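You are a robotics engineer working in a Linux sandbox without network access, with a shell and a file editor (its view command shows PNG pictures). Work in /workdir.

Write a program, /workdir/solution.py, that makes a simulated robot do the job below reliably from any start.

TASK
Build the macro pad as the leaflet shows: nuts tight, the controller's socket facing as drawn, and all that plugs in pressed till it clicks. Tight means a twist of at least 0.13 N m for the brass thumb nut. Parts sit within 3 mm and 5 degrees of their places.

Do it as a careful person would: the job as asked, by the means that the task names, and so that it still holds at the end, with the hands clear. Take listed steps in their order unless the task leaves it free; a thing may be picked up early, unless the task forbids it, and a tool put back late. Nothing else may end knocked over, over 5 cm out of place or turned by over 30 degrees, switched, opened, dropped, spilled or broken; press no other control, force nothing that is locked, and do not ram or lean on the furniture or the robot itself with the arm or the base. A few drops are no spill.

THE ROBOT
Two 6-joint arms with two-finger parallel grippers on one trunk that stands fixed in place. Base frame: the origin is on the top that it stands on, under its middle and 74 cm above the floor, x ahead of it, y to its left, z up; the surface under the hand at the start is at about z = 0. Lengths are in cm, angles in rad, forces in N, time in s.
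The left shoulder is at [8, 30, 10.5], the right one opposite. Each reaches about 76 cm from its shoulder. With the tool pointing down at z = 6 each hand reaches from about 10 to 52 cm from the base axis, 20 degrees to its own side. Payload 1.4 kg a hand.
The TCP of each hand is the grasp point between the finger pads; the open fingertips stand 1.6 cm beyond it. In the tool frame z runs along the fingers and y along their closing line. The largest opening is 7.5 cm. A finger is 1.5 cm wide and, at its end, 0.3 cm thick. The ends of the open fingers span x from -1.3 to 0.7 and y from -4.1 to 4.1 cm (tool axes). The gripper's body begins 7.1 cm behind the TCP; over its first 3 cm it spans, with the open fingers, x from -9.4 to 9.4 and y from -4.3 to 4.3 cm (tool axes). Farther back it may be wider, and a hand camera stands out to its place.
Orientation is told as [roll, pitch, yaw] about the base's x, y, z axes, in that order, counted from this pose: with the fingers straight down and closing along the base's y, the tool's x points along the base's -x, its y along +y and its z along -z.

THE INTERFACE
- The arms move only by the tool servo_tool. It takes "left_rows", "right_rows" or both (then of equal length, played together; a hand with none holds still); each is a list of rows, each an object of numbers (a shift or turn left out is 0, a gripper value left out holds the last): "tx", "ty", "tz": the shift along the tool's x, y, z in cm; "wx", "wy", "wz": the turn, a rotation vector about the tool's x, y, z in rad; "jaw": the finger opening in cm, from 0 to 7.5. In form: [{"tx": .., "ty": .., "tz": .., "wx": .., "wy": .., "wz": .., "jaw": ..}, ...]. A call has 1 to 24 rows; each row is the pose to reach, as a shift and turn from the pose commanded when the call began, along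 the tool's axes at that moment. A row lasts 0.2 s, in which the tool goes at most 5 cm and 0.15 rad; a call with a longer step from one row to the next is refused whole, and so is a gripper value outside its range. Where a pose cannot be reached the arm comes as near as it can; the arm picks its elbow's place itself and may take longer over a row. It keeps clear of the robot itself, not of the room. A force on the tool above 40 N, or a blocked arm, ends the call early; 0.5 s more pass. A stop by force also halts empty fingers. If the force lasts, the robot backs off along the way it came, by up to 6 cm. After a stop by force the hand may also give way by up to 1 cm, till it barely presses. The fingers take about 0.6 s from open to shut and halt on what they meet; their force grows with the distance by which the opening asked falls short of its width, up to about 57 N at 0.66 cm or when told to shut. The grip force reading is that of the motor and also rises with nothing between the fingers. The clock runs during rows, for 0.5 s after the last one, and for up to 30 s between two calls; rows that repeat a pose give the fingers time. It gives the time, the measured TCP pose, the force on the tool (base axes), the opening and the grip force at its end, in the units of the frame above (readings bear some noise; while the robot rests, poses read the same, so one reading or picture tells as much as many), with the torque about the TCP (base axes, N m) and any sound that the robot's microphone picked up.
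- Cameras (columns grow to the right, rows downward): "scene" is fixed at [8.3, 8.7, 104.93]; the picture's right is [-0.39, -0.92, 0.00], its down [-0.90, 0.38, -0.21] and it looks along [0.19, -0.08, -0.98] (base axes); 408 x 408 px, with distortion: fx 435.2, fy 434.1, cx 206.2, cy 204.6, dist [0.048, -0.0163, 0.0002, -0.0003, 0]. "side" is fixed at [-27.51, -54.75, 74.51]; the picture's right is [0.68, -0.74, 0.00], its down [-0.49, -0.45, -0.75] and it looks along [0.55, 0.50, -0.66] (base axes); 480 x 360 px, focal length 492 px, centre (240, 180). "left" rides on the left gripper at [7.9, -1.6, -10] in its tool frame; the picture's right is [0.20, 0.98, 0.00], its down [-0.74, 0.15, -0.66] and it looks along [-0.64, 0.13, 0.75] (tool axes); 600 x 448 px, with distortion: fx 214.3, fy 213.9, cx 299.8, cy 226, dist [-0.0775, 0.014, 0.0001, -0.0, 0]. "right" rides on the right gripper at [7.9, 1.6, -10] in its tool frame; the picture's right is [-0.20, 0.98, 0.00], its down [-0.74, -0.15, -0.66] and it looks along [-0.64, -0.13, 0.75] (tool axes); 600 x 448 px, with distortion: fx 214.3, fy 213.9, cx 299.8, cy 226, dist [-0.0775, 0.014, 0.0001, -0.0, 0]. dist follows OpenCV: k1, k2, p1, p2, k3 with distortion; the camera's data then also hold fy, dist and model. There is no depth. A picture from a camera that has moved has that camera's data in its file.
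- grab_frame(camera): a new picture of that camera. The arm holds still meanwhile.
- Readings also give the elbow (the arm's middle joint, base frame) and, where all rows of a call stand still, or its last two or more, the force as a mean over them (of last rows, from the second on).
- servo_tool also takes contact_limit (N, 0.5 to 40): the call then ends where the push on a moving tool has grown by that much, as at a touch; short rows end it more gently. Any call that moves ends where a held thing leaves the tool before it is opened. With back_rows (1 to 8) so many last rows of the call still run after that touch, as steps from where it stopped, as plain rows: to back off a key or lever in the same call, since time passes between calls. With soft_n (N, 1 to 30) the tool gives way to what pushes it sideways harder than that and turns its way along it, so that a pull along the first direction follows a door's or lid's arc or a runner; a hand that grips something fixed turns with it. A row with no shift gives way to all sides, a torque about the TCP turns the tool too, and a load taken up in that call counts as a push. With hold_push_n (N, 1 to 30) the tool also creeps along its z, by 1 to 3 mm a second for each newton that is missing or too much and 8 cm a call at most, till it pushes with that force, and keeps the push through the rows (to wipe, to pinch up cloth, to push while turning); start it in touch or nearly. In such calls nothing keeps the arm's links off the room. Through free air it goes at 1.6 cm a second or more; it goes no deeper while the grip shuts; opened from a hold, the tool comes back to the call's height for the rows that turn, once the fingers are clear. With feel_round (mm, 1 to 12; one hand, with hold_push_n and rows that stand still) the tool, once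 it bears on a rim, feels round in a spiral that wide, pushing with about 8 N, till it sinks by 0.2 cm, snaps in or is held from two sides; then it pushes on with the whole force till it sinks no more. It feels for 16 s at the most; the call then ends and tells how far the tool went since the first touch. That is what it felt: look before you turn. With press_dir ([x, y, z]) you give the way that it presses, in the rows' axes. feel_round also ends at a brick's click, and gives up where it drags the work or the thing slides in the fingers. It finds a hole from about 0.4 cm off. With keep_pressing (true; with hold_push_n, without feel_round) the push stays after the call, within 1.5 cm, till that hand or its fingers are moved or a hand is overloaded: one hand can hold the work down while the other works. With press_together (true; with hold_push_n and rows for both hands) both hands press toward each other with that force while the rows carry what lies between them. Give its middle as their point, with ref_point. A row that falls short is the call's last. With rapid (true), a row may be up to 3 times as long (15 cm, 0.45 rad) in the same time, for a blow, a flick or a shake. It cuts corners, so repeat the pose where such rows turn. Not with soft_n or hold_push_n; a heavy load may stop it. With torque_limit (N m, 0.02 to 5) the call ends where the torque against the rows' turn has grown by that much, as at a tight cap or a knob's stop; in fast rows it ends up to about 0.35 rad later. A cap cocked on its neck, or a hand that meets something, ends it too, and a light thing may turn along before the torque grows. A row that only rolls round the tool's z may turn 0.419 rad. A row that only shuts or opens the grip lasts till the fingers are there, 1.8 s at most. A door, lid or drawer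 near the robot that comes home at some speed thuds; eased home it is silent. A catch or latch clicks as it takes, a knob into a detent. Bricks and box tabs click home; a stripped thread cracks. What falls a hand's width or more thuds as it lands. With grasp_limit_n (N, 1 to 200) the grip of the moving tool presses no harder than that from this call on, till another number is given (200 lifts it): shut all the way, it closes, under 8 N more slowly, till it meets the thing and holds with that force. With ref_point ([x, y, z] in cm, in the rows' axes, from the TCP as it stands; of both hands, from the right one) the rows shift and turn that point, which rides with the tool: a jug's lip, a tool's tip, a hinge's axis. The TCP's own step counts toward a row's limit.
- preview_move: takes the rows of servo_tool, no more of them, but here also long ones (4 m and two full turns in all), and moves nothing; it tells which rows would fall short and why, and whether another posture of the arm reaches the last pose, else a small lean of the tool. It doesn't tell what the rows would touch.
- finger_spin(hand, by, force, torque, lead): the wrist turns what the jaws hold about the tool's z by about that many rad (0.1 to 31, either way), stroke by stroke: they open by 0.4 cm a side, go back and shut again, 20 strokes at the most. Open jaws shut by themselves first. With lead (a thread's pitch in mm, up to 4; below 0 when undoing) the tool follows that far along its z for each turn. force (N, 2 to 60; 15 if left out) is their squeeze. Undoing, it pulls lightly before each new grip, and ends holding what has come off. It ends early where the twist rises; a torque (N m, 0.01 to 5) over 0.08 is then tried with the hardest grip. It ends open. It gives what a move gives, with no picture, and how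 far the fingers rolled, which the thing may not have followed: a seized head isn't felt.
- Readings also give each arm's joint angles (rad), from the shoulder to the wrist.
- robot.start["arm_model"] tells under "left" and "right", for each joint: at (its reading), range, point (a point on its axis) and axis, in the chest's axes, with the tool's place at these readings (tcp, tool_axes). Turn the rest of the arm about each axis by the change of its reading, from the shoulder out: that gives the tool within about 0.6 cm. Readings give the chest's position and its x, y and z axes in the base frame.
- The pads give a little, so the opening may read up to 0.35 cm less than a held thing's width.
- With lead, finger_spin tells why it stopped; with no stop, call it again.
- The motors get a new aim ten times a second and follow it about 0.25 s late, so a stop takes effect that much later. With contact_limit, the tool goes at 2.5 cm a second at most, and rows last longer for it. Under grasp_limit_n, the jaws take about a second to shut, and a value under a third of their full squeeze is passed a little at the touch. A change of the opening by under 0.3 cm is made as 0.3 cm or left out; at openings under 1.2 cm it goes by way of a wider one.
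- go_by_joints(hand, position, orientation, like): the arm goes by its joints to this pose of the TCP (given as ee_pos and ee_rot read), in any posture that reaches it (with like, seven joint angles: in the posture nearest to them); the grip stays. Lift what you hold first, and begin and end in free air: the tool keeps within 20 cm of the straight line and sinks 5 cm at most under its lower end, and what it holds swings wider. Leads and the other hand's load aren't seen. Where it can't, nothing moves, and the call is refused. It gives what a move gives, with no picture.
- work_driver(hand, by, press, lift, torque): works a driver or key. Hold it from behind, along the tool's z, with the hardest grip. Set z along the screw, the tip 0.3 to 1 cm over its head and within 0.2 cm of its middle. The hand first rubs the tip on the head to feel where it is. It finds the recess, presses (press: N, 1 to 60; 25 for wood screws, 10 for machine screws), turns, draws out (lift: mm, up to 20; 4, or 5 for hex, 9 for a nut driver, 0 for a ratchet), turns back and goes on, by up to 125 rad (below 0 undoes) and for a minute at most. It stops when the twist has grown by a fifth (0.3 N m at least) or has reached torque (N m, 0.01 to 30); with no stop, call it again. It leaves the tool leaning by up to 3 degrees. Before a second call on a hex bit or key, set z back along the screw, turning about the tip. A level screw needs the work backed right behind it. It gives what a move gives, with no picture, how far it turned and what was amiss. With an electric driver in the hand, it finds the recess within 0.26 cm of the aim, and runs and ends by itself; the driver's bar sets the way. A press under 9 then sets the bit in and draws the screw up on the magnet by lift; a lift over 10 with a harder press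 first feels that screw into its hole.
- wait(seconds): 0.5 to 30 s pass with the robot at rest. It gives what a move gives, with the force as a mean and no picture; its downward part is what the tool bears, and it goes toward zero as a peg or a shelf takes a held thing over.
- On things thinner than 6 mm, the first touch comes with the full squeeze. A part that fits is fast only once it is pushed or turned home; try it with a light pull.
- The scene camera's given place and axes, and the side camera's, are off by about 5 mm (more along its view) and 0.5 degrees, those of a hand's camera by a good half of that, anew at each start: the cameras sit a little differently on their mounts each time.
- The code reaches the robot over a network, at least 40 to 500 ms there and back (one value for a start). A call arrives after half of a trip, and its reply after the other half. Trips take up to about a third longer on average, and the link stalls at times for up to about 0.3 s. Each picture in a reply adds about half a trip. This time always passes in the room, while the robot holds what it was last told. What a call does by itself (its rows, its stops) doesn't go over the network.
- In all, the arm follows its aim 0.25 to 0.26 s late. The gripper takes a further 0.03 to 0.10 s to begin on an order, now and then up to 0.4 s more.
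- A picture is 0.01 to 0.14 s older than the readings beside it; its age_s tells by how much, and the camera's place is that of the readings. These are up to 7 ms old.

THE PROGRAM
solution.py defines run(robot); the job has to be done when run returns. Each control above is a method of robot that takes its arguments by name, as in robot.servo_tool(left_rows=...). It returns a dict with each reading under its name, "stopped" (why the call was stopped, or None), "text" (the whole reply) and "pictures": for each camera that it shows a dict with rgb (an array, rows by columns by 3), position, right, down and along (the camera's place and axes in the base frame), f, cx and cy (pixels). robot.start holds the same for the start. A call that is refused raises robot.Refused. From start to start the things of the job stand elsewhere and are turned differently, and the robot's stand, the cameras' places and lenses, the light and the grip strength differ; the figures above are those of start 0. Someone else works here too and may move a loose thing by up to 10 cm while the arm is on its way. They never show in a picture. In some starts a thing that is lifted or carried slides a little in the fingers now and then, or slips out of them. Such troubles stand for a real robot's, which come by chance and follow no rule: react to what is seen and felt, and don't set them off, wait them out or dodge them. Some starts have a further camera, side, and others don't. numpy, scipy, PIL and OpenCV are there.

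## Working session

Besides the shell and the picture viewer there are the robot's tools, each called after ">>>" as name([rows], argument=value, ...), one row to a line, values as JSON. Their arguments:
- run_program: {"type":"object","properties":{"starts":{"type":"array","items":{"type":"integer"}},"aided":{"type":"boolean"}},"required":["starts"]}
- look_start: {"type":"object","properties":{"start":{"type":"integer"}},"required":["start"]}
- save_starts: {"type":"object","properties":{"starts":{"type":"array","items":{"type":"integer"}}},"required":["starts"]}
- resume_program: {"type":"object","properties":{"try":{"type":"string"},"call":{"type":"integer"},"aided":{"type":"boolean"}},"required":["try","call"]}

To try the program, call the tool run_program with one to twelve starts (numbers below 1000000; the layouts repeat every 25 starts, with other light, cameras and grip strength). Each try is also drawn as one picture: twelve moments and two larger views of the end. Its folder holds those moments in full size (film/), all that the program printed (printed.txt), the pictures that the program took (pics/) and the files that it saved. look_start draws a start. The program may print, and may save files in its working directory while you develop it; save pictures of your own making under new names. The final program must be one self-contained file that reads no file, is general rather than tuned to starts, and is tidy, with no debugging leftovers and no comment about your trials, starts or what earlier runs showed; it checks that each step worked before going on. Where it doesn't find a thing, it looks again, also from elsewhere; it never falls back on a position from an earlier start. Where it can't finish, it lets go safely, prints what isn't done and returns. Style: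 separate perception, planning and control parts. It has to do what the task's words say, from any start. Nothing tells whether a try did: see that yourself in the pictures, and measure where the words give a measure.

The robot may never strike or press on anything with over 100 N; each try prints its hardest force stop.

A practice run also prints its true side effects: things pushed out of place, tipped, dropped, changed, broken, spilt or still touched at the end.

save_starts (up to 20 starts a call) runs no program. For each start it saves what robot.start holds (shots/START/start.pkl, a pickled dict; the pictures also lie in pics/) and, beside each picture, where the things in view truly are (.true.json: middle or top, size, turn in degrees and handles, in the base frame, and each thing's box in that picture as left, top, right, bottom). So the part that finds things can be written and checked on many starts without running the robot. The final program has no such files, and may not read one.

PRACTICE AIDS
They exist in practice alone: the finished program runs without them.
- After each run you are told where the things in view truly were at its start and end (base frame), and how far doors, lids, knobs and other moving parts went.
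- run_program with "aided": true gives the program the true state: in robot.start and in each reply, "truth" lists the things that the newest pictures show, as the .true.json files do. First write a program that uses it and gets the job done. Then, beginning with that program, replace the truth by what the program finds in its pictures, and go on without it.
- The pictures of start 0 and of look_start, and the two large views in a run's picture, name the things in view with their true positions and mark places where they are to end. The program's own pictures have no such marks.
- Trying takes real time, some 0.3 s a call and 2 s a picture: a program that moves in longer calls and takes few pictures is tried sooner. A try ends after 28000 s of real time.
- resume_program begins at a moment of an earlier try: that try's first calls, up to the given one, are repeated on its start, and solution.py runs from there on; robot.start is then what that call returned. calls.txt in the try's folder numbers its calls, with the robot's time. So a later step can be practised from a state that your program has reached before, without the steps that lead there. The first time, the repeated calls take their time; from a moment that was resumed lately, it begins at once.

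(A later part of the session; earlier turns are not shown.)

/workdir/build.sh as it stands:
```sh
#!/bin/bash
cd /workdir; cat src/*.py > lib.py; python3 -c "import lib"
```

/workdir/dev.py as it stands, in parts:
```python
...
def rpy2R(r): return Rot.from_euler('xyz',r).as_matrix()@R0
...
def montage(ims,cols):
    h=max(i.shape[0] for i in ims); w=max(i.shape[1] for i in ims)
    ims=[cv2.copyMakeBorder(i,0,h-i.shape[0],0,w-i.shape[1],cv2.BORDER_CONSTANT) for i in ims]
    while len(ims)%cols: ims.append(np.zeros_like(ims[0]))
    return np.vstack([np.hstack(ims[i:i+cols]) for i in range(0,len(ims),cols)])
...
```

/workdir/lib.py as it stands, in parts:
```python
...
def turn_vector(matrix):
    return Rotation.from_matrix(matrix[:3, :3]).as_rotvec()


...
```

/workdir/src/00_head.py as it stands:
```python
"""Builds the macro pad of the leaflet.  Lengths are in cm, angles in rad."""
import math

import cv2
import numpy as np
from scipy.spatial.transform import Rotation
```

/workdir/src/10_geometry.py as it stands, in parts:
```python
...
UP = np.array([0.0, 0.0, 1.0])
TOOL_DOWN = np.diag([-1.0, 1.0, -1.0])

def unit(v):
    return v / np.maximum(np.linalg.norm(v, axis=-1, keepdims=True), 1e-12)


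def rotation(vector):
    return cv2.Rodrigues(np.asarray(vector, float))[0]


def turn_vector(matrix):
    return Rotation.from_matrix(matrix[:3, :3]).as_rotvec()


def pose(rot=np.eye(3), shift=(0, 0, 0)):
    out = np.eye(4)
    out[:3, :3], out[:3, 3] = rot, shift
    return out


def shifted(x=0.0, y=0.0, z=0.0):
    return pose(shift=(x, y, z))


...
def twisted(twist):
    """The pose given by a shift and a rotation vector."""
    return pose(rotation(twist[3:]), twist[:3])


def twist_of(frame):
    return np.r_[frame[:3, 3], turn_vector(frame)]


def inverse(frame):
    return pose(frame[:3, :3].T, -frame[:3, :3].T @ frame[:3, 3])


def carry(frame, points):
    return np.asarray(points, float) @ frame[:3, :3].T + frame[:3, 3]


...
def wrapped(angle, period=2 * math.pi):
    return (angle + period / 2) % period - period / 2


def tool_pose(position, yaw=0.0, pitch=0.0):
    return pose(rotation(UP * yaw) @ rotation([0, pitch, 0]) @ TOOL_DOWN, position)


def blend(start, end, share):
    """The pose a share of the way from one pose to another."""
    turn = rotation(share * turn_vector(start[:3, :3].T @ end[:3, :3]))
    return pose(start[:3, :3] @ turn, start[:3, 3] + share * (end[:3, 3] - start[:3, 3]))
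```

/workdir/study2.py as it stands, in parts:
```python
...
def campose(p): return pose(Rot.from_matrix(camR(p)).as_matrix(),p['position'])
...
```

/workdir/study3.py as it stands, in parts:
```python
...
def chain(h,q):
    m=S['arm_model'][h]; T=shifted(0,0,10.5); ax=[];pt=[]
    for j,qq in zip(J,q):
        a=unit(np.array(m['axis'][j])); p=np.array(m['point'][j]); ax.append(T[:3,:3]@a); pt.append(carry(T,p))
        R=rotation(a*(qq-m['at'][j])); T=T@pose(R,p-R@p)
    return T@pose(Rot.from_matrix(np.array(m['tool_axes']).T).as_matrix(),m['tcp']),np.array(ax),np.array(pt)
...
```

```bash
cd /workdir
cat > src/20_kinematics.py <<'E'
# ================================================================ arm model

JOINTS = [0, 1, 3, 4, 5, 6]      # the third of the seven readings is a dummy


def angle_about(axis, start, end):
    start, end = start - axis * (axis @ start), end - axis * (axis @ end)
    return math.atan2(axis @ cross(start, end), start @ end)


class Chain:
    """Forward and inverse kinematics of one arm as its motors tell them."""

    def __init__(self, model, chest):
        self.rest = np.array(model["at"])[JOINTS]
        self.limits = np.array(model["range"])[JOINTS]
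        self.axes = unit(np.array(model["axis"])[JOINTS])
        self.points = np.array(model["point"])[JOINTS] + chest
        axes = Rotation.from_matrix(np.array(model["tool_axes"]).T).as_matrix()
        self.tool = pose(axes, np.array(model["tcp"]) + chest)
        self.wrist = self.points[5] + self.axes[5] * (self.axes[5] @ (self.points[4] - self.points[5]))
        self.foot = self.points[0][:2]

    def forward(self, joints):
        """The tool's pose, and each joint's axis and a point on it."""
        frame, axes, points = np.eye(4), [], []
        for axis, point, angle in zip(self.axes, self.points, joints - self.rest):
            axes.append(frame[:3, :3] @ axis)
            points.append(carry(frame, point))
            turn = rotation(axis * angle)
            frame = frame @ pose(turn, point - turn @ point)
        return frame @ self.tool, np.array(axes), np.array(points)

    def solve(self, target):
        """The elbow-up joint angles for a tool pose, limits aside; None if it is too far."""
        swing, hinge, _, _, nod, roll = self.axes
        base, shoulder, elbow, knuckle = self.points[:4]
        motion = target @ inverse(self.tool)
        wrist = carry(motion, self.wrist)
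        q1 = angle_about(swing, self.wrist - base, wrist - base)
        back = rotation(-q1 * swing)
        wrist, turn = base + back @ (wrist - base), back @ motion[:3, :3]
        side = hinge @ cross(nod, roll)
        q5 = (math.asin(np.clip(hinge @ turn @ roll, -1, 1)) - math.asin(hinge @ roll)) * np.sign(side)
        pitch = angle_about(hinge, rotation(q5 * nod) @ roll, turn @ roll)
        q6 = angle_about(roll, nod, rotation(-q5 * nod) @ rotation(-pitch * hinge) @ turn @ nod)
        span = wrist + rotation(pitch * hinge) @ (knuckle - self.wrist) - shoulder
        upper, fore = elbow - shoulder, knuckle - elbow
        cosine = (span @ span - upper @ upper - fore @ fore) / (2 * norm(upper) * norm(fore))
        if abs(cosine) > 1:
            return None
        q3 = math.acos(cosine) - angle_about(hinge, upper, fore)
        q2 = angle_about(hinge, upper + rotation(q3 * hinge) @ fore, span)
        joints = self.rest + [q1, q2, q3, pitch - q2 - q3, q5, q6]
        joints[[0, 5]] = wrapped(joints[[0, 5]])
        return joints

    def slack(self, joints):
        """How far each joint is from the nearer end of its range."""
        return np.minimum(joints - self.limits[:, 0], self.limits[:, 1] - joints)

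    def sweep(self, start, end, share):
        """A pose on the way between two postures: round the arm's foot, at an even height."""
        ends = [self.forward(q)[0][:3, 3] for q in (start, end)]
        frame = self.forward(start + share * (end - start))[0]
        reach = [norm(p[:2] - self.foot) for p in ends]
        outward = unit(frame[:2, 3] - self.foot)
        frame[:2, 3] = self.foot + outward * (reach[0] + share * (reach[1] - reach[0]))
        frame[2, 3] = ends[0][2] + share * (ends[1][2] - ends[0][2])
        return frame


E
python3 - <<'E'
s=open('/workdir/src/10_geometry.py').read()
s=s.replace('''def unit(v):''','''def norm(v):
    return math.sqrt(np.dot(v, v))


def cross(a, b):
    return np.array([a[1] * b[2] - a[2] * b[1], a[2] * b[0] - a[0] * b[2], a[0] * b[1] - a[1] * b[0]])


def unit(v):''')
s=s.replace("return Rotation.from_matrix(matrix[:3, :3]).as_rotvec()","return Rotation.from_matrix(matrix[:3, :3]).as_rotvec()")
open('/workdir/src/10_geometry.py','w').write(s)
E
./build.sh; cat > t.py <<'E'
from dev import *
from lib import *
import time
np.set_printoptions(precision=2,suppress=True,linewidth=200)
rng=np.random.default_rng(0)
for st in (0,4):
  S=pickle.load(open(f'shots/{st}/start.pkl','rb'))
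  for h in ('right','left'):
    c=Chain(S['arm_model'][h],np.array([0,0,10.5])); e=[]; t=time.time()
    for i in range(200):
        q=np.array([.3,.4,1.6,1,1.57,0])+rng.uniform(-1,1,6)*[1.2,.5,.8,.5,.6,2]; T=c.forward(q)[0]; e.append(twist_of(inverse(T)@c.forward(c.solve(T))[0]))
    print(np.abs(e).max(0)*[10,10,10,1000,1000,1000],(time.time()-t)/200)
c=Chain(pickle.load(open(f'shots/0/start.pkl','rb'))['arm_model']['right'],np.array([0,0,10.5]))
for z in (2,6,10,13,15):
  for yaw,p in ((0,0),(1.57,0),(0,-.2),(0,-.4)):
    ok=[r for r in np.arange(2,70,.5) if (q:=c.solve(tool_pose([6+r,-30,z],yaw,p))) is not None and c.slack(q).min()>.02]
    print(z,yaw,p,(ok[0],ok[-1],len(ok)) if ok else None,end=' | ')
  print()
E
python3 t.py | sed 's/np.float64//g'
```

```text
[0. 0. 0. 0. 0. 0.] 0.0003365349769592285
[0.01 0.   0.01 0.   0.   0.  ] 0.00033128142356872556
[0.03 0.04 0.05 0.   0.   0.  ] 0.0003290534019470215
[0.02 0.02 0.03 0.   0.   0.  ] 0.000323486328125
2 0 0 ((2.0), (46.0), 89) | 2 1.57 0 ((2.0), (50.5), 98) | 2 0 -0.2 ((2.0), (51.5), 100) | 2 0 -0.4 ((2.5), (56.5), 109) | 
6 0 0 ((2.0), (44.0), 85) | 6 1.57 0 ((2.5), (48.0), 92) | 6 0 -0.2 ((2.0), (50.0), 97) | 6 0 -0.4 ((2.5), (55.0), 106) | 
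10 0 0 ((4.0), (40.5), 74) | 10 1.57 0 ((7.5), (45.0), 76) | 10 0 -0.2 ((4.0), (47.5), 88) | 10 0 -0.4 ((4.0), (53.0), 99) | 
13 0 0 ((8.0), (37.0), 59) | 13 1.57 0 ((11.5), (41.0), 60) | 13 0 -0.2 ((6.5), (45.5), 79) | 13 0 -0.4 ((5.5), (51.5), 93) | 
15 0 0 ((11.5), (33.5), 45) | 15 1.57 0 ((15.0), (37.5), 46) | 15 0 -0.2 ((8.0), (43.5), 72) | 15 0 -0.4 ((6.5), (50.0), 88) | 
```

```bash
cd /workdir; cat > t.py <<'E'
from dev import *
from lib import *
from study2 import campose
np.set_printoptions(precision=2,suppress=True,linewidth=200)
L=pickle.load(open('runs/005_start0/log.pkl','rb'))
def nominal(s):
    al=unit(np.array([-.64,-.13*s,.75])); r=unit(np.array([-.2*s,.98,0])); return pose(Rot.from_matrix(np.c_[r,np.cross(al,r),al]).as_matrix(),[7.9,1.6*s,-10])
for r in L[::2]:
    h=r['hand']; W=pose(rpy2R(r[h+'_ee_rot']),r[h+'_ee_pos']); C=inverse(W)@campose(r['pictures'][h]); N=nominal(1 if h=='right' else -1)
    d=C[:3,3]-N[:3,3]; w=turn_vector(C[:3,:3]@N[:3,:3].T)*57.3
    print(h[0],'yaw',r[h+'_ee_rot'][2],'tool',C[:3,3],w,'world',W[:3,:3]@d,W[:3,:3]@w)
for h,s in(('right',1),('left',-1)):
  A=[]
  for i in range(28):
    r=pickle.load(open(f'shots/{i}/start.pkl','rb')); W=pose(rpy2R(r[h+'_ee_rot']),r[h+'_ee_pos']); C=inverse(W)@campose(r['pictures'][h]); A.append(np.r_[C[:3,3],turn_vector(C[:3,:3]@nominal(s)[:3,:3].T)*57.3])
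  print(h,np.mean(A,0),np.std(A,0))
E
python3 t.py
```

```text
r yaw -0.391 tool [  7.76   1.69 -10.04] [-0.    0.16  0.15] world [0.17 0.03 0.04] [ 0.06  0.15 -0.15]
r yaw -0.4 tool [  7.77   1.68 -10.04] [0.04 0.14 0.14] world [0.15 0.02 0.04] [ 0.02  0.14 -0.14]
r yaw 1.168 tool [  7.81   1.52 -10.03] [-0.12 -0.    0.2 ] world [0.11 0.05 0.02] [ 0.05  0.11 -0.2 ]
r yaw 0.498 tool [  7.78   1.56 -10.  ] [-0.1   0.04  0.27] world [0.11 0.02 0.05] [ 0.17  0.14 -0.19]
r yaw -0.991 tool [ 7.82  1.74 -9.98] [0.1  0.07 0.24] world [0.16 0.01 0.02] [ 0.07  0.02 -0.26]
r yaw 1.248 tool [  7.83   1.51 -10.02] [-0.11  0.    0.22] world [0.1  0.02 0.05] [ 0.06  0.19 -0.14]
r yaw 0.798 tool [ 7.77  1.56 -9.99] [-0.02  0.05  0.27] world [0.11 0.06 0.05] [ 0.06  0.14 -0.23]
r yaw 1.65 tool [  7.9    1.5  -10.02] [-0.06 -0.11  0.26] world [0.1  0.   0.02] [ 0.11  0.06 -0.26]
r yaw 0.085 tool [  7.75   1.62 -10.02] [-0.04  0.07  0.14] world [0.15 0.03 0.02] [ 0.04  0.07 -0.14]
l yaw -0.003 tool [  7.87  -1.55 -10.08] [-0.05  0.06 -0.21] world [0.03 0.05 0.08] [0.05 0.06 0.21]
l yaw 0.002 tool [  7.88  -1.56 -10.06] [-0.13  0.1  -0.22] world [0.02 0.04 0.06] [0.13 0.1  0.22]
l yaw -0.903 tool [  7.91  -1.58 -10.07] [ 0.07  0.13 -0.2 ] world [0.01 0.02 0.07] [0.06 0.13 0.2 ]
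right [  7.88   1.64 -10.02   0.01  -0.01   0.18] [0.1  0.08 0.01 0.07 0.07 0.06]
left [  7.87  -1.63 -10.07  -0.02   0.01  -0.19] [0.06 0.06 0.04 0.06 0.06 0.05]
```

```bash
cd /workdir
python3 - <<'E'
s=open('/workdir/src/20_kinematics.py').read()
s+='''class Body:
    """Where a hand and its camera truly are: the motors' readings with the errors found in pictures.

    The errors are, six numbers each: the arm's footing, the joints' zeros, the joints' sag and
    the camera's mount.
    """

    SPREAD = np.r_[[0.5] * 3, [0.02] * 3, [0.02] * 4, 0.03, 0.06, [0.002] * 6, [0.3] * 3, [0.005] * 3]
    MASSES = (1.0, 1.0, 0.5, 0.9)     # upper arm, forearm, wrist, hand (kg, roughly)

    def __init__(self, side, start):
        self.side = side
        self.chain = Chain(start["arm_model"][side], np.array(start["chest position"]))
        picture = start["pictures"][side]
        axes = Rotation.from_matrix(np.c_[picture["right"], picture["down"], picture["along"]])
        self.mount = inverse(read_pose(start, side)) @ pose(axes.as_matrix(), picture["position"])
        self.errors = np.zeros(len(self.SPREAD))
        self.finger_shift = np.zeros(3)      # the fingers as the camera sees them, from where they should be

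    def loads(self, joints):
        """The weight's torque on each joint (N m)."""
        tool, axes, points = self.chain.forward(joints)
        middles = [(points[1] + points[2]) / 2, (points[2] + points[3]) / 2, points[4], carry(tool, [-3, 0, -10])]
        torques = np.zeros(6)
        for last, middle, mass in zip((1, 2, 4, 5), middles, self.MASSES):
            torques[:last + 1] += (np.cross(middle - points, -UP * mass * 0.098) * axes).sum(1)[:last + 1]
        return torques

    def footing(self):
        foot = shifted(*self.chain.foot)
        return foot @ twisted(self.errors[:6]) @ inverse(foot)

    def camera_in_hand(self):
        """The camera in the frame of the hand, whose origin is the grasp point between the pads."""
        return shifted(*-self.finger_shift) @ self.mount

    def _hand_on_wrist(self):
        return twisted(self.errors[18:]) @ shifted(*self.finger_shift)

    def hand(self, joints):
        """The hand's true pose at these joint readings."""
        bent = joints + self.errors[6:12] + self.errors[12:18] * self.loads(joints)
        return self.footing() @ self.chain.forward(bent)[0] @ self._hand_on_wrist()

    def joints_for(self, hand, exact=True):
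        """The joint readings at which the hand has this true pose; None if it is too far."""
        bent = self.chain.solve(inverse(self.footing()) @ hand @ inverse(self._hand_on_wrist()))
        if bent is None:
            return None
        joints = bent - self.errors[6:12]
        return joints - self.errors[12:18] * self.loads(joints) if exact else joints

    def error_twists(self, joints):
        """How each error moves the camera: one column each, a shift at the origin and a turn."""
        tool, axes, points = self.chain.forward(joints + self.errors[6:12])
        hinges = np.vstack([np.cross(points, axes).T, axes.T])
        return np.hstack([adjoint(shifted(*self.chain.foot)), hinges, hinges * self.loads(joints), adjoint(tool)])


def read_pose(reply, side):
    turn = Rotation.from_euler("xyz", reply[side + "_ee_rot"]).as_matrix()
    return pose(turn @ TOOL_DOWN, reply[side + "_ee_pos"])


'''
open('/workdir/src/20_kinematics.py','w').write(s)
s=open('/workdir/src/10_geometry.py').read()
s=s.replace('''def carry(''','''def adjoint(frame):
    """Takes a small motion (shift, turn) from a frame's axes to its parent's."""
    turn, out = frame[:3, :3], np.zeros((6, 6))
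    out[:3, :3] = out[3:, 3:] = turn
    out[:3, 3:] = np.cross(frame[:3, 3], turn.T).T
    return out


def carry(''')
open('/workdir/src/10_geometry.py','w').write(s)
E
cat > src/30_view.py <<'E'
# ================================================================ perception: pictures

TABLE_RGB = np.array([95.0, 105.0, 115.0])      # every picture is balanced to give the table this colour

# A finger, as corners of slices across it: x from, x to, thickness, z.
FINGER_SLICES = ((-0.6, 0.45, 0.28, 1.6), (-2.4, 0.45, 0.85, -0.9), (-6.0, 0.6, 2.6, -5.3), (-7.0, 0.6, 2.6, -7.0))


def finger_corners(opening, side):
    return np.array([(x, side * (opening / 2 + y), z) for far, near, thick, z in FINGER_SLICES
                     for x in (far, near) for y in (0, thick)])


def box_corners(xs, ys, zs):
    return np.array([(x, y, z) for x in xs for y in ys for z in zs], float)


class Lens:
    def __init__(self, picture):
        self.focal = np.array([picture["f"], picture.get("fy", picture["f"])])
        self.middle = np.array([picture["cx"], picture["cy"]])
        self.bend = np.array(picture.get("dist", [0.0] * 5))[:2]
        self.height, self.width = picture["rgb"].shape[:2]

    def _stretch(self, flat):
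        square = np.minimum((flat * flat).sum(-1, keepdims=True), 4.0)
        return 1 + self.bend[0] * square + self.bend[1] * square ** 2

    def project(self, points):
        """Pixels of points in the camera's frame; what lies behind it lands far outside."""
        flat = points[..., :2] / np.maximum(points[..., 2:], 1e-2)
        return flat * self._stretch(flat) * self.focal + self.middle

    def rays(self, pixels):
        bent = (np.asarray(pixels, float) - self.middle) / self.focal
        flat = bent
        for _ in range(8):
            flat = bent / self._stretch(flat)
        return np.concatenate([flat, np.ones_like(flat[..., :1])], -1)


def sample(image, pixels, method=cv2.INTER_LINEAR, border=cv2.BORDER_REPLICATE):
    """The image's values at pixels of any array shape."""
    grid = np.clip(pixels, -1e4, 1e4).astype(np.float32)
    shape = grid.shape[:-1]
    if grid.ndim != 3:
        grid = grid.reshape(-1, 1, 2)
    return cv2.remap(image, grid, None, method, borderMode=border).reshape(shape + image.shape[2:])


def tones(rgb):
    """Brightness, warmth (red over blue) and greenness, as logarithms; the table's are all 0."""
    r, g, b = np.moveaxis(np.log((rgb + 10) / (TABLE_RGB + 10).astype(np.float32)), -1, 0)
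    return np.stack([(r + g + b) / 3, r - b, g - (r + b) / 2], -1)


class View:
    """A picture of a hand's camera, with the arm's state when it was taken."""

    def __init__(self, picture, body, joints, opening, last_table=TABLE_RGB):
        self.body, self.joints, self.opening = body, joints, opening
        self.lens = Lens(picture)
        self.raw = picture["rgb"]
        self.free = self._beside_gripper()
        self.table = self._table_colour(last_table)
        self.update()

    def update(self):
        """Takes up the arm's latest calibration."""
        self.hand = self.body.hand(self.joints)
        self.camera = self.hand @ self.body.camera_in_hand()

    def _beside_gripper(self):
        to_camera = inverse(self.body.camera_in_hand())
        rail = max(self.opening / 2 + 2.6, 4.6)
        solids = [box_corners((-9, 0.6), (-rail, rail), (-6.6, -9.5)), box_corners((-8, -1), (-4, 4), (-9, -15))]
        for side in (-1, 1):
            corners = finger_corners(self.opening, side)
            solids += [corners[i:i + 8] for i in (0, 4, 8)]
        free = np.ones(self.raw.shape[:2], np.uint8)
        for corners in solids:
            pixels = np.clip(self.lens.project(carry(to_camera, corners)), -2000, 2000)
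            cv2.fillConvexPoly(free, cv2.convexHull(np.round(pixels * 8).astype(np.int32)), 0, shift=3)
        return free

    def _table_colour(self, last):
        small = cv2.resize(self.raw, None, fx=0.25, fy=0.25, interpolation=cv2.INTER_AREA).astype(float) + 1
        rgb = small[cv2.resize(self.free, small.shape[1::-1], interpolation=cv2.INTER_NEAREST) > 0]
        blue = np.log(rgb[:, 2] / rgb[:, 0])
        green = np.log(rgb[:, 1]) - np.log(rgb[:, 0] * rgb[:, 2]) / 2
        like = (blue > 0.07) & (blue < 0.42) & (np.abs(green - 0.01) < 0.07) & (rgb[:, 1] > 45)
        if like.mean() < 0.08:
            return last
        counts, bins = np.histogram(blue[like], np.arange(0.07, 0.43, 0.01))
        usual = bins[np.convolve(counts, np.ones(5), "same").argmax()] + 0.005
        return np.median(rgb[like & (np.abs(blue - usual) < 0.03)], 0)

    @functools.cached_property
    def rgb(self):
        return cv2.GaussianBlur(self.raw.astype(np.float32), (0, 0), 0.7) * (TABLE_RGB / self.table).astype(np.float32)

    @functools.cached_property
    def tones(self):
        return tones(cv2.GaussianBlur(self.rgb, (0, 0), 0.7))

    @functools.cached_property
    def clearance(self):
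        """Each pixel's distance from the gripper and from the picture's border."""
        framed = cv2.copyMakeBorder(self.free, 1, 1, 1, 1, cv2.BORDER_CONSTANT, value=0)
        return cv2.distanceTransform(framed, cv2.DIST_L2, 3)[1:-1, 1:-1]

    def forget(self):
        """Frees the working copies of the picture; they are made again when needed."""
        for name in ("rgb", "tones", "clearance"):
            self.__dict__.pop(name, None)

    def project(self, points):
        return self.lens.project(carry(inverse(self.camera), points))

    def shows(self, pixels, margin=2.0):
        return sample(self.clearance, pixels, cv2.INTER_NEAREST, cv2.BORDER_CONSTANT) > margin

    def on_plane(self, pixels, height):
        """Where the rays through these pixels meet a level plane; far away if they do not."""
        rays, eye = self.lens.rays(pixels) @ self.camera[:3, :3].T, self.camera[:3, 3]
        return eye + rays * (height - eye[2]) / np.minimum(rays[..., 2:], -1e-3)

    def sharpness(self, points):
        return level_sharpness(self.lens, self.camera, points)


def level_sharpness(lens, camera, points):
    """Pixels per cm with which a camera sees a level surface at these points."""
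    local = carry(inverse(camera), points)
    return lens.focal[0] * np.sqrt(np.abs(camera[2, 3] - points[..., 2]) / np.maximum(local[..., 2], 1.0) ** 3)


def table_like(tone):
    """Bare table, shadows included."""
    light, warm, green = np.moveaxis(tone, -1, 0)
    return (np.abs(warm) < 0.085) & (np.abs(green) < 0.055) & (light > -0.6) & (light < 0.4)


class Grid:
    """Cells over the table; rows run along x, columns along y."""

    def __init__(self, step, xs=(-8, 64), ys=(-100, 50)):
        self.step, self.corner = step, np.array([xs[0], ys[0]], float)
        self.x, self.y = np.meshgrid(np.arange(*xs, step), np.arange(*ys, step), indexing="ij")
        self.shape = self.x.shape

    def points(self, height):
        return np.stack([self.x, self.y, np.full(self.shape, float(height))], -1)

    def pixels(self, points):
        return ((np.asarray(points)[..., :2] - self.corner) / self.step)[..., ::-1]

    def place(self, pixels):
        return np.asarray(pixels, float)[..., ::-1] * self.step + self.corner


def mosaic(views, grid, height):
    """The views' colours on a level plane, each cell from the view that shows it best, and how well."""
    points = grid.points(height)
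    rgb, best = np.zeros(grid.shape + (3,), np.float32), np.zeros(grid.shape, np.float32)
    for view in views:
        pixels = view.project(points)
        worth = view.sharpness(points) * view.shows(pixels, 4)
        worth *= (view.camera[2, 3] - height) / np.linalg.norm(points - view.camera[:3, 3], axis=-1)
        better = worth > best
        rgb[better], best[better] = sample(view.rgb, pixels)[better], worth[better]
    return rgb, best


E
cat > src/60_arm.py <<'E'
# ================================================================ control

ROW_KEYS = ("tx", "ty", "tz", "wx", "wy", "wz")
WIDE_OPEN = 7.5


class Trouble(Exception):
    """A step did not work."""


class Arm:
    """One arm, moved to true poses of its hand."""

    def __init__(self, robot, side):
        self.robot, self.side = robot, side
        self.body = Body(side, robot.start)
        self.chain = self.body.chain
        self.table_colour = TABLE_RGB
        self._note(robot.start)

    def _note(self, reply):
        self.reading = read_pose(reply, self.side)
        joints = self.chain.solve(self.reading)
        self.joints = np.array(reply[self.side + "_joint angles"])[JOINTS] if joints is None else joints
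        self.opening = reply[self.side + "_width"]
        self.force = np.array(reply[self.side + "_contact_force"])
        self.reply = reply
        return reply

    @property
    def hand(self):
        return self.body.hand(self.joints)

    def view_of(self, picture):
        view = View(picture, self.body, self.joints, self.opening, self.table_colour)
        self.table_colour = view.table
        return view

    def look(self):
        return self.view_of(self.robot.grab_frame(camera=self.side)["pictures"][self.side])

    def rows_to(self, readings, jaw=None):
        rows = [dict(zip(ROW_KEYS, twist_of(inverse(self.reading) @ p).tolist())) for p in readings]
        return rows if jaw is None else [dict(row, jaw=float(jaw)) for row in rows]

    def play(self, rows, **options):
        return self._note(self.robot.servo_tool(**{self.side + "_rows": rows}, **options))

    def follow(self, readings, jaw=None, stride=4.0, **options):
        """Moves through poses given as the motors read them; False if the arm was stopped."""
        steps, last = [], self.reading
        for goal in readings:
            gap = twist_of(inverse(last) @ goal)
            count = max(1, math.ceil(max(norm(gap[:3]) / stride, norm(gap[3:]) / 0.14)))
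            steps += [blend(last, goal, (i + 1) / count) for i in range(count)]
            last = goal
        while steps:
            batch, steps = steps[:18], steps[18:]
            if self.play(self.rows_to(batch, jaw), **options)["stopped"]:
                return False
            if steps and norm(self.reading[:3, 3] - batch[-1][:3, 3]) > 0.9:
                return self.follow(steps, jaw, stride, **options) if norm(self.reading[:3, 3] - batch[-1][:3, 3]) < 2 else False
        return True

    def sweep_to(self, joints):
        """Readings along the level sweep from here to a posture."""
        return sweep_path(self.chain, self.joints, joints)


def sweep_path(chain, start, end):
    marks = [chain.sweep(start, end, share) for share in np.linspace(0, 1, 5)]
    gaps = [twist_of(inverse(a) @ b) for a, b in zip(marks, marks[1:])]
    count = max(1, math.ceil(4 * max(max(norm(g[:3]) / 3.6, norm(g[3:]) / 0.125) for g in gaps)))
    return [chain.sweep(start, end, (i + 1) / count) for i in range(count)]


E
sed -i 's/^import math/import functools\nimport math/' src/00_head.py; ./build.sh
cat > t.py <<'E'
from dev import *
from lib import *
ims=[]
L=pickle.load(open('runs/007_start0/log.pkl','rb'));S=pickle.load(open(f'shots/0/start.pkl','rb'))
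for r,h in ((L[8],'right'),(L[11],'right'),(L[0],'left')):
    b=Body(h,S); v=View(r['pictures'][h],b,b.chain.solve(read_pose(r,h)),r[h+'_width'])
    im=np.clip(v.rgb[:,:,::-1]*1.3,0,255).astype(np.uint8); im[cv2.Canny(v.free*255,50,100)>0]=(0,255,255); t=table_like(v.tones); im2=im.copy(); im2[t]=(255,128,0); ims+= [im,im2]; print(v.table)
cv2.imwrite('v/a.png',montage(ims[::2]+ims[1::2],3))
E
python3 t.py
```

```text
[102. 116. 121.]
[ 93. 105. 110.]
[ 89.  99. 108.]
```

View /workdir/v/a.png

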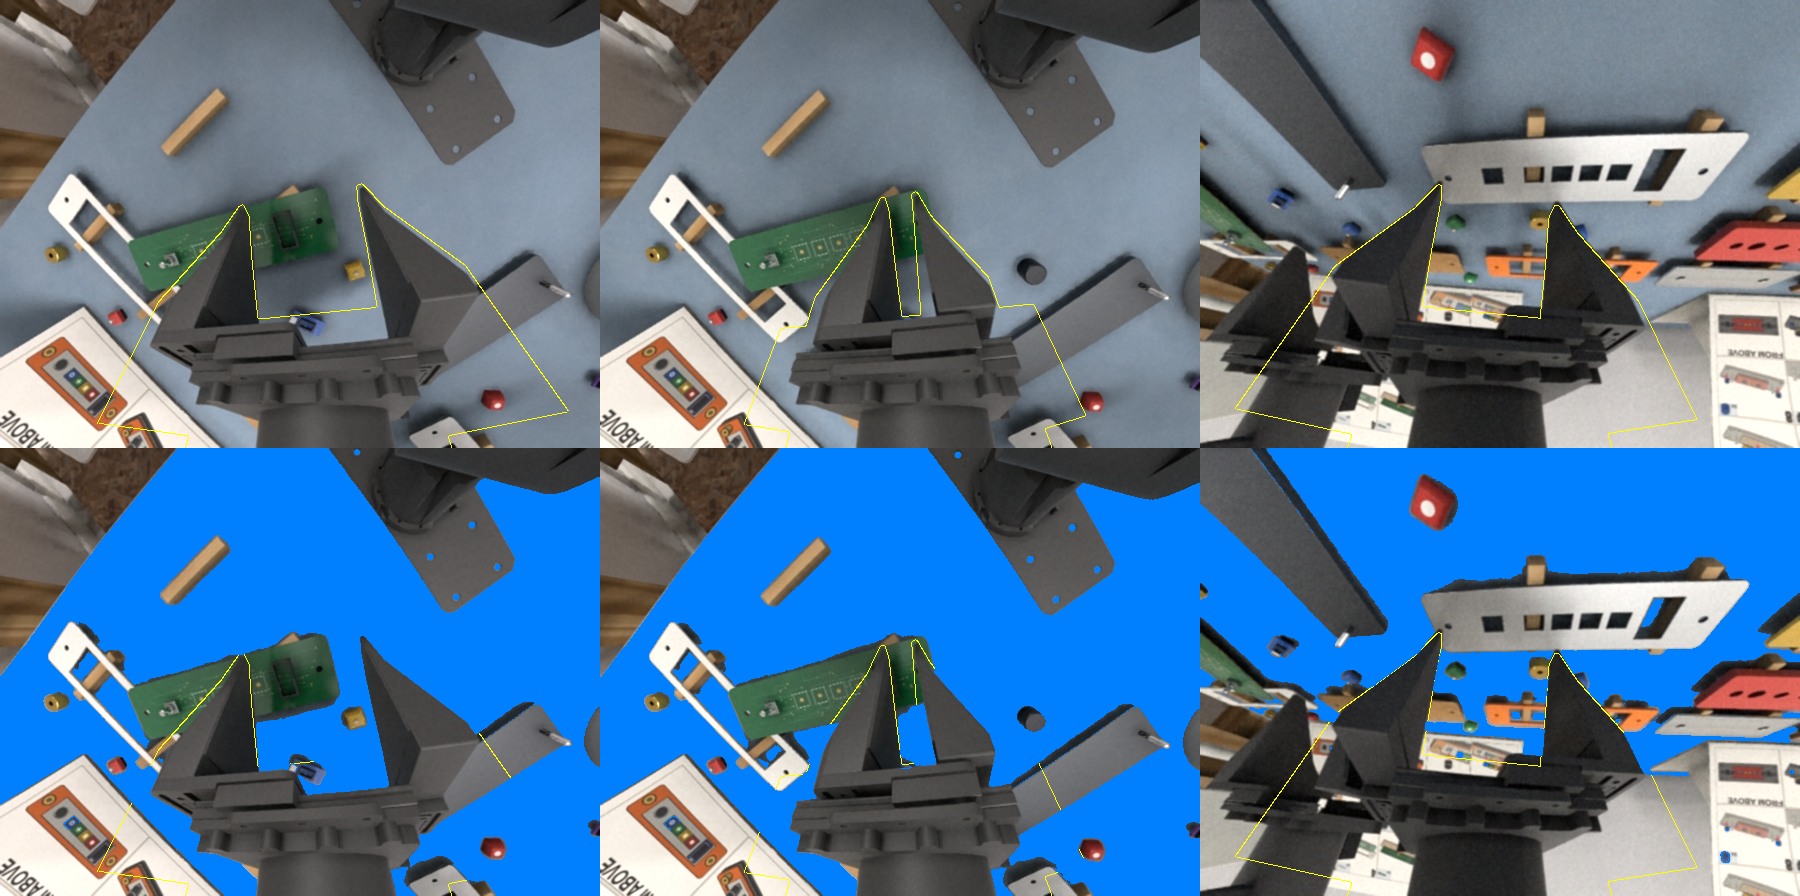

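```bash
cd /workdir; python3 - <<'E'
s=open('src/30_view.py').read()
s=s.replace("def __init__(self, picture, body, joints, opening, last_table=TABLE_RGB):","def __init__(self, picture, body, joints, opening, robot_balls=(), last_table=TABLE_RGB):")
s=s.replace('''        self.free = self._beside_gripper()
        self.table = self._table_colour(last_table)
        self.update()
''','''        self.update()
        self.free = beside_gripper(self.lens, body, opening)
        self._hide(robot_balls)
        self.table = self._table_colour(last_table)
''')
a=s.index("    def _beside_gripper"); b=s.index("    def _table_colour")
s=s[:a]+'''    def _hide(self, balls):
        for ball in balls:
            middle = carry(inverse(self.camera), ball[:3])
            if middle[2] > 0.3 * ball[3] and norm(middle) > 1.2 * ball[3]:
                first = unit(cross(middle, [1.0, 0.1, 0]))
                second = unit(cross(middle, first))
                rim = middle + ball[3] * (np.outer(np.cos(ROUND), first) + np.outer(np.sin(ROUND), second))
                fill_hull(self.free, self.lens.project(rim[rim[:, 2] > 0.5]), 0)

'''+s[b:]
s=s.replace('''class View:''','''def fill_hull(image, pixels, value):
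    if len(pixels) > 2:
        corners = np.round(np.clip(pixels, -2000, 2000) * 8).astype(np.int32)
        cv2.fillConvexPoly(image, cv2.convexHull(corners), value, shift=3)


def beside_gripper(lens, body, opening):
    """The pixels of a hand's camera that its own gripper leaves free."""
    to_camera = inverse(body.camera_in_hand())
    solids = [box_corners((-8, -0.1), (-4.7, 4.7), (-6.9, -9.5)), box_corners((-8, -1), (-4, 4), (-9, -15))]
    for side in (-1, 1):
        corners = finger_corners(opening, side)
        solids += [corners[i:i + 8] for i in (0, 4, 8)]
    free = np.ones((lens.height, lens.width), np.uint8)
    for corners in solids:
        fill_hull(free, lens.project(carry(to_camera, corners)), 0)
    return free


class View:''')
s=s.replace("# A finger, as","ROUND = np.linspace(0, 2 * math.pi, 16, endpoint=False)\n\n# A finger, as")
open('src/30_view.py','w').write(s)

s=open('src/20_kinematics.py').read()
s=s.replace('''    def error_twists''','''    def arm_balls(self, joints):
        """Balls (x, y, z, radius) that fill the arm from its foot to its forearm."""
        _, _, points = self.chain.forward(joints + self.errors[6:12])
        foot = np.r_[self.chain.foot, 3.0]
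        links = ((foot, points[1], 3, 4.4), (points[1], points[2], 8, 3.8), (points[2], points[3], 8, 3.8))
        return np.array([np.r_[a + (b - a) * share, radius] for a, b, count, radius in links
                         for share in np.linspace(0, 1, count)])

    def hand_balls(self, joints):
        """Balls that fill the wrist, the gripper's body and the camera."""
        tool, _, points = self.chain.forward(joints + self.errors[6:12])
        lens = self.mount[:3, 3]
        local = [(-4.4, y, -9.5, 3.0) for y in (-3, 3)] + [(-7, y, -8.5, 2.0) for y in (-3.5, 3.5)]
        local += [(-1.5, y, -7.5, 1.8) for y in (-4.5, 4.5)] + [(-4.4, 0, z, 3.6) for z in (-12, -16)]
        local += [(*(lens + [0.3, 0, -0.8]), 2.0), (4, lens[1], -12.5, 1.6), (1, lens[1], -14, 1.6)]
        local = np.array(local, float)
        local[:, :3] = carry(tool, local[:, :3])
        return np.vstack([local, np.r_[points[4], 4.2], np.r_[points[3], 4.2], np.r_[(points[3] + points[4]) / 2, 4.2]])

    def error_twists''')
open('src/20_kinematics.py','w').write(s)

s=open('src/60_arm.py').read()
s=s.replace('''        self.table_colour = TABLE_RGB
''','''        self.table_colour = TABLE_RGB
        self.other = None
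''')
s=s.replace('''        view = View(picture, self.body, self.joints, self.opening, self.table_colour)
''','''        balls = np.vstack([self.body.arm_balls(self.joints), self.other.balls(), MAST])
        view = View(picture, self.body, self.joints, self.opening, balls, self.table_colour)
''')
s=s.replace('''    def view_of''','''    def balls(self):
        fingers = carry(self.hand, [(-1, y, z) for y in (-3, 3) for z in (-0.5, -4)])
        return np.vstack([self.body.arm_balls(self.joints), self.body.hand_balls(self.joints), np.c_[fingers, [2.5] * 4]])

    def view_of''')
open('src/60_arm.py','w').write(s)
E
cat > src/50_room.py <<'E'
# ================================================================ planning: obstacles

# The trunk between the arms, as balls (x, y, z, radius).
MAST = np.array([(0, 0, 0, 6.2), (0, 0, 3.5, 6.2), (0, 0, 8, 4.8), (0, 0, 12, 3.8)]
                + [(-0.25 * (z - 12), 0, z, 3.4) for z in range(16, 50, 4)], float)


class Room:
    """What the arms have to keep clear of, besides the things on the table."""

    def __init__(self):
        self.table_end = -40.0       # y of the table's right edge; other furniture stands beyond it
        self.leaflets = [(47.0, -200.0, 200.0)]      # x of the foot, y from, y to

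    def margin(self, balls):
        """The least gap between these balls and the furniture, the leaflets and the trunk."""
        x, y, z, radius = balls.T
        gaps = [y - radius - (self.table_end - 3.0), ball_gaps(balls, MAST)]
        for foot, low, high in self.leaflets:
            front = (foot - x) * math.sin(LEAFLET_SLOPE) + z * math.cos(LEAFLET_SLOPE)
            beside = np.maximum(low - y, y - high)
            gaps.append(np.where((front > 0) & (beside > 0), np.hypot(front, beside), np.maximum(front, beside)) - radius)
        return min(gap.min() for gap in gaps)


LEAFLET_SLOPE = 1.08


def ball_gaps(first, second):
    return np.linalg.norm(first[:, None, :3] - second[:, :3], axis=-1) - first[:, None, 3] - second[:, 3]


def posture_margin(room, arm, joints, extra=()):
    """The least gap of an arm in this posture to the room, to itself and to the other arm."""
    body = arm.body
    links, hand = body.arm_balls(joints), body.hand_balls(joints)
    tool = body.chain.forward(joints + body.errors[6:12])[0]
    fingers = np.c_[carry(tool, [(-0.3, y, 0.6) for y in (-3, 3)] + [(-2, y, -3) for y in (-3.5, 3.5)]), [1, 1, 2.2, 2.2]]
    moving = np.vstack([hand, fingers] + [np.c_[carry(tool, e[:, :3]), e[:, 3]] for e in extra])
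    whole = np.vstack([moving, links[11:]])
    return min(room.margin(whole), ball_gaps(np.delete(moving, [len(hand) - 3, len(hand) - 1], 0), links[:10]).min(),
               ball_gaps(whole, arm.other.balls()).min() - 1.0)


class Survey:
    """Chooses the places to look from, so that the table is seen twice and from many postures."""

    GOOD = 4.5      # pixels per cm

    def __init__(self, room):
        self.room, self.grid = room, Grid(2.0)
        self.points = self.grid.points(0.5)
        self.seen = np.zeros(self.grid.shape)
        self.candidates = {}

    def _cover(self, lens, camera, clear):
        pixels = lens.project(carry(inverse(camera), self.points))
        steep = camera[2, 3] / np.linalg.norm(self.points - camera[:3, 3], axis=-1)
        return clear(pixels) & (level_sharpness(lens, camera, self.points) * steep > self.GOOD)

    def add(self, view):
        self.seen += self._cover(view.lens, view.camera, lambda pixels: view.shows(pixels, 12))

    def _prepare(self, arm, lens):
        free = cv2.erode(beside_gripper(lens, arm.body, WIDE_OPEN), np.ones((25, 25)), borderValue=0)
        found = []
        for reach, bearing, turn, pitch in itertools.product(
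                (17, 25, 33, 39), np.radians(np.arange(-100, 101, 20)), (-1.7, -0.85, 0, 0.85, 1.7), (0.25, 0)):
            spot = arm.chain.foot + reach * np.array([math.cos(bearing), math.sin(bearing)])
            joints = arm.chain.solve(tool_pose([*spot, 11.5], bearing + turn, pitch))
            if joints is not None and arm.chain.slack(joints).min() > 0.06:
                camera = arm.body.hand(joints) @ arm.body.camera_in_hand()
                cover = self._cover(lens, camera, lambda p: sample(free, p, cv2.INTER_NEAREST, cv2.BORDER_CONSTANT) > 0)
                found.append((joints, cover))
        return found

    def next_posture(self, arm, lens, wanted, least_gain):
        """The posture that shows most of the wanted cells still unseen; None if none is worth it."""
        if arm.side not in self.candidates:
            self.candidates[arm.side] = self._prepare(arm, lens)
        need = np.select([self.seen == 0, self.seen == 1], [1.0, 0.3]) * wanted
        need *= (self.grid.y > self.room.table_end) & (np.hypot(self.grid.x, self.grid.y) > 7)
        options = self.candidates[arm.side]
        gains = np.array([need[cover].sum() for _, cover in options])
        effort = np.array([1 + 0.12 * np.abs(joints - arm.joints).max() for joints, _ in options])
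        for index in np.argsort(-gains / effort):
            joints = options[index][0]
            if gains[index] >= least_gain and all(
                    posture_margin(self.room, arm, arm.joints + share * (joints - arm.joints)) > least
                    for share, least in ((1, 3.0), (0.75, 2.0), (0.5, 2.0), (0.25, 1.0))):
                return options.pop(index)[0]
        return None


def table_end(views):
    """The y at which the table ends on the right, as far as it has been seen."""
    grid = Grid(1.0, (0, 48), (-110, -28))
    rgb, worth = mosaic(views, grid, 0.0)
    seen = worth > 0.8
    share = (table_like(tones(rgb)) & seen).sum(0) / np.maximum(seen.sum(0), 8)
    bare = np.convolve(share, np.ones(3) / 3, "same") < 0.15
    return float(grid.y[0, np.nonzero(bare[:-1])[0].max(initial=0)] + 2)


E
sed -i 's/^import math/import itertools\nimport math/' src/00_head.py; ./build.sh
cat > solution.py <<'E'
import sys; sys.path.insert(0,'/workdir')
from lib import *
import pickle,time
def run(robot):
    R,Lf=Arm(robot,'right'),Arm(robot,'left'); R.other,Lf.other=Lf,R
    room=Room(); sv=Survey(room); t0=time.time()
    views=[a.view_of(robot.start['pictures'][a.side]) for a in (R,Lf)]
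    for v in views: sv.add(v)
    g=sv.grid; log=open('log.txt','w')
    for arm,want,gain in ((Lf,(g.x>2)&(g.x<56)&(g.y>0)&(g.y<28),14),(R,(g.x>1)&(g.x<56)&(g.y<8),9)):
        for k in range(16):
            room.table_end=table_end(views)
            q=sv.next_posture(arm,views[0].lens,want,gain)
            if q is None: break
            ok=arm.follow(arm.sweep_to(q)); v=arm.look(); views.append(v); sv.add(v)
            print(arm.side,room.table_end,ok,np.round(q,2),np.round(arm.joints-q,3),file=log)
        if arm is Lf: arm.follow(arm.sweep_to(arm.chain.solve(tool_pose([26,38,12],.4))))
    for v in views: v.forget()
    pickle.dump(views,open('views.pkl','wb')); print(len(views),round(time.time()-t0))
E
```

```text
(no output)
```

>>> run_program(starts=[0,4,7])

```text
start 0: the program ran to its end; ended at 61 s after 42 calls; force stops 0; side effects: none; picture: runs/008_start0/film.png
truly, at the start (base frame, cm): macro pad base middle [16.6, -5.4, 1.6], turned 5.0 degrees; cork sheet middle [39.6, -8.0, 1.3], turned -90.0 degrees; green circuit board middle [28.8, -26.6, 2.4], turned -23.0 degrees; white spacer middle [39.1, -31.6, 1.3], turned -87.0 degrees; macro pad switch plate middle [24.5, 13.0, 1.4], turned -87.0 degrees; orange top frame middle [39.6, 15.5, 1.4], turned -90.0 degrees; brass thumb nut middle [46.7, -38.0, 0.7], turned -114.0 degrees; brass thumb nut middle [30.6, 11.4, 0.7], turned 44.0 degrees; blue controller board middle [28.1, -15.5, 0.6], turned -151.0 degrees; small display middle [7.1, 9.0, 0.5], turned 38.0 degrees; red key switch middle [46.5, -28.1, 0.8], turned 164.0 degrees; yellow key switch middle [21.0, -17.4, 0.8], turned 162.0 degrees; green key switch middle [31.6, 3.0, 0.8], turned -57.0 degrees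; blue key switch middle [33.3, -10.3, 0.8], turned -74.0 degrees; red keycap middle [17.5, 5.0, 0.6], turned 142.0 degrees; yellow keycap middle [33.3, -2.3, 0.6], turned 136.0 degrees
truly, at the end (base frame, cm): macro pad base middle [16.6, -5.4, 1.6], turned 5.0 degrees; cork sheet middle [39.6, -8.0, 1.3], turned -90.0 degrees; green circuit board middle [28.8, -26.6, 2.4], turned -23.0 degrees; white spacer middle [39.1, -31.6, 1.3], turned -87.0 degrees; macro pad switch plate middle [24.5, 13.0, 1.4], turned -87.0 degrees; orange top frame middle [39.6, 15.5, 1.4], turned -90.0 degrees; brass thumb nut middle [46.7, -38.0, 0.7], turned -114.0 degrees; brass thumb nut middle [30.6, 11.4, 0.7], turned 44.0 degrees; blue controller board middle [28.1, -15.5, 0.6], turned -151.0 degrees; small display middle [7.1, 9.0, 0.5], turned 38.0 degrees; red key switch middle [46.5, -28.1, 0.8], turned 164.0 degrees; yellow key switch middle [21.0, -17.4, 0.8], turned 162.0 degrees; green key switch middle [31.6, 3.0, 0.8], turned -57.0 degrees; blue key switch middle [33.3, -10.3, 0.8], turned -74.0 degrees; red keycap middle [17.5, 5.0, 0.6], turned 142.0 degrees; yellow keycap middle [33.3, -2.3, 0.6], turned 136.0 degrees
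21 112

start 4: the program ran to its end; ended at 55 s after 41 calls; force stops 0; side effects: none; picture: runs/008_start4/film.png
truly, at the start (base frame, cm): macro pad base middle [24.2, -38.0, 1.6], turned -90.0 degrees; cork sheet middle [38.3, -38.7, 1.3], turned -87.0 degrees; green circuit board middle [26.6, -66.8, 2.3], turned -19.0 degrees; white spacer middle [39.6, -61.5, 1.3], turned -90.0 degrees; macro pad switch plate middle [23.9, -14.7, 1.4], turned -87.0 degrees; orange top frame middle [37.2, -15.1, 1.4], turned -80.0 degrees; brass thumb nut middle [31.6, -41.9, 0.7], turned -157.0 degrees; brass thumb nut middle [44.9, -15.4, 0.7], turned -163.0 degrees; blue controller board middle [33.2, -54.4, 0.6], turned -173.0 degrees; small display middle [45.6, -55.7, 0.5], turned 35.0 degrees; red key switch middle [17.0, -40.1, 0.8], turned -153.0 degrees; yellow key switch middle [12.0, -56.3, 0.8], turned 144.0 degrees; green key switch middle [13.6, -48.8, 0.8], turned -49.0 degrees; blue key switch middle [31.0, -30.1, 0.8], turned 64.0 degrees; red keycap middle [10.5, -20.4, 0.6], turned 30.0 degrees; green keycap middle [15.9, -5.5, 0.6], turned -137.0 degrees
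truly, at the end (base frame, cm): macro pad base middle [24.2, -38.0, 1.6], turned -90.0 degrees; cork sheet middle [38.3, -38.7, 1.3], turned -87.0 degrees; green circuit board middle [26.6, -66.8, 2.3], turned -19.0 degrees; white spacer middle [39.6, -61.5, 1.3], turned -90.0 degrees; macro pad switch plate middle [23.9, -14.7, 1.4], turned -87.0 degrees; orange top frame middle [37.2, -15.1, 1.4], turned -80.0 degrees; brass thumb nut middle [31.6, -41.9, 0.7], turned -157.0 degrees; brass thumb nut middle [44.9, -15.4, 0.7], turned -163.0 degrees; blue controller board middle [33.2, -54.4, 0.6], turned -173.0 degrees; small display middle [45.6, -55.7, 0.5], turned 35.0 degrees; red key switch middle [17.0, -40.1, 0.8], turned -153.0 degrees; yellow key switch middle [12.0, -56.3, 0.8], turned 144.0 degrees; green key switch middle [13.6, -48.8, 0.8], turned -49.0 degrees; blue key switch middle [31.0, -30.1, 0.8], turned 64.0 degrees; red keycap middle [10.5, -20.4, 0.6], turned 30.0 degrees; green keycap middle [15.9, -5.5, 0.6], turned -137.0 degrees
22 106

start 7: the program ran to its end; ended at 51 s after 41 calls; force stops 0; side effects: none; picture: runs/008_start7/film.png
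truly, at the start (base frame, cm): macro pad base middle [28.7, -27.2, 1.6], turned -83.0 degrees; cork sheet middle [38.0, -27.3, 1.3], turned -93.0 degrees; green circuit board middle [37.6, -33.5, 2.5], turned -91.0 degrees; white spacer middle [37.0, -50.9, 0.8], turned -91.0 degrees; macro pad switch plate middle [24.2, -4.5, 1.4], turned -90.0 degrees; orange top frame middle [38.1, -4.9, 1.4], turned -96.0 degrees; brass thumb nut middle [43.7, -54.4, 0.7], turned -132.0 degrees; brass thumb nut middle [31.4, -9.6, 0.7], turned -31.0 degrees; blue controller board middle [2.8, -12.7, 0.6], turned 81.0 degrees; small display middle [45.2, -61.0, 0.5], turned 131.0 degrees; red key switch middle [20.2, -51.2, 0.8], turned 171.0 degrees; yellow key switch middle [14.6, -36.5, 0.8], turned 48.0 degrees; green key switch middle [44.5, -43.0, 0.8], turned -89.0 degrees; blue key switch middle [29.3, -57.5, 0.8], turned -174.0 degrees; red keycap middle [19.4, -37.2, 0.6], turned 79.0 degrees; yellow keycap middle [44.2, -21.1, 0.6], turned -15.0 degrees
truly, at the end (base frame, cm): macro pad base middle [28.7, -27.2, 1.6], turned -83.0 degrees; cork sheet middle [38.0, -27.3, 1.3], turned -93.0 degrees; green circuit board middle [37.6, -33.5, 2.5], turned -91.0 degrees; white spacer middle [37.0, -50.9, 0.8], turned -91.0 degrees; macro pad switch plate middle [24.2, -4.5, 1.4], turned -90.0 degrees; orange top frame middle [38.1, -4.9, 1.4], turned -96.0 degrees; brass thumb nut middle [43.7, -54.4, 0.7], turned -132.0 degrees; brass thumb nut middle [31.4, -9.6, 0.7], turned -31.0 degrees; blue controller board middle [2.8, -12.7, 0.6], turned 81.0 degrees; small display middle [45.2, -61.0, 0.5], turned 131.0 degrees; red key switch middle [20.2, -51.2, 0.8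], turned 171.0 degrees; yellow key switch middle [14.6, -36.5, 0.8], turned 48.0 degrees; green key switch middle [44.5, -43.0, 0.8], turned -89.0 degrees; blue key switch middle [29.3, -57.5, 0.8], turned -174.0 degrees; red keycap middle [19.4, -37.2, 0.6], turned 79.0 degrees; yellow keycap middle [44.2, -21.1, 0.6], turned -15.0 degrees
22 101
```

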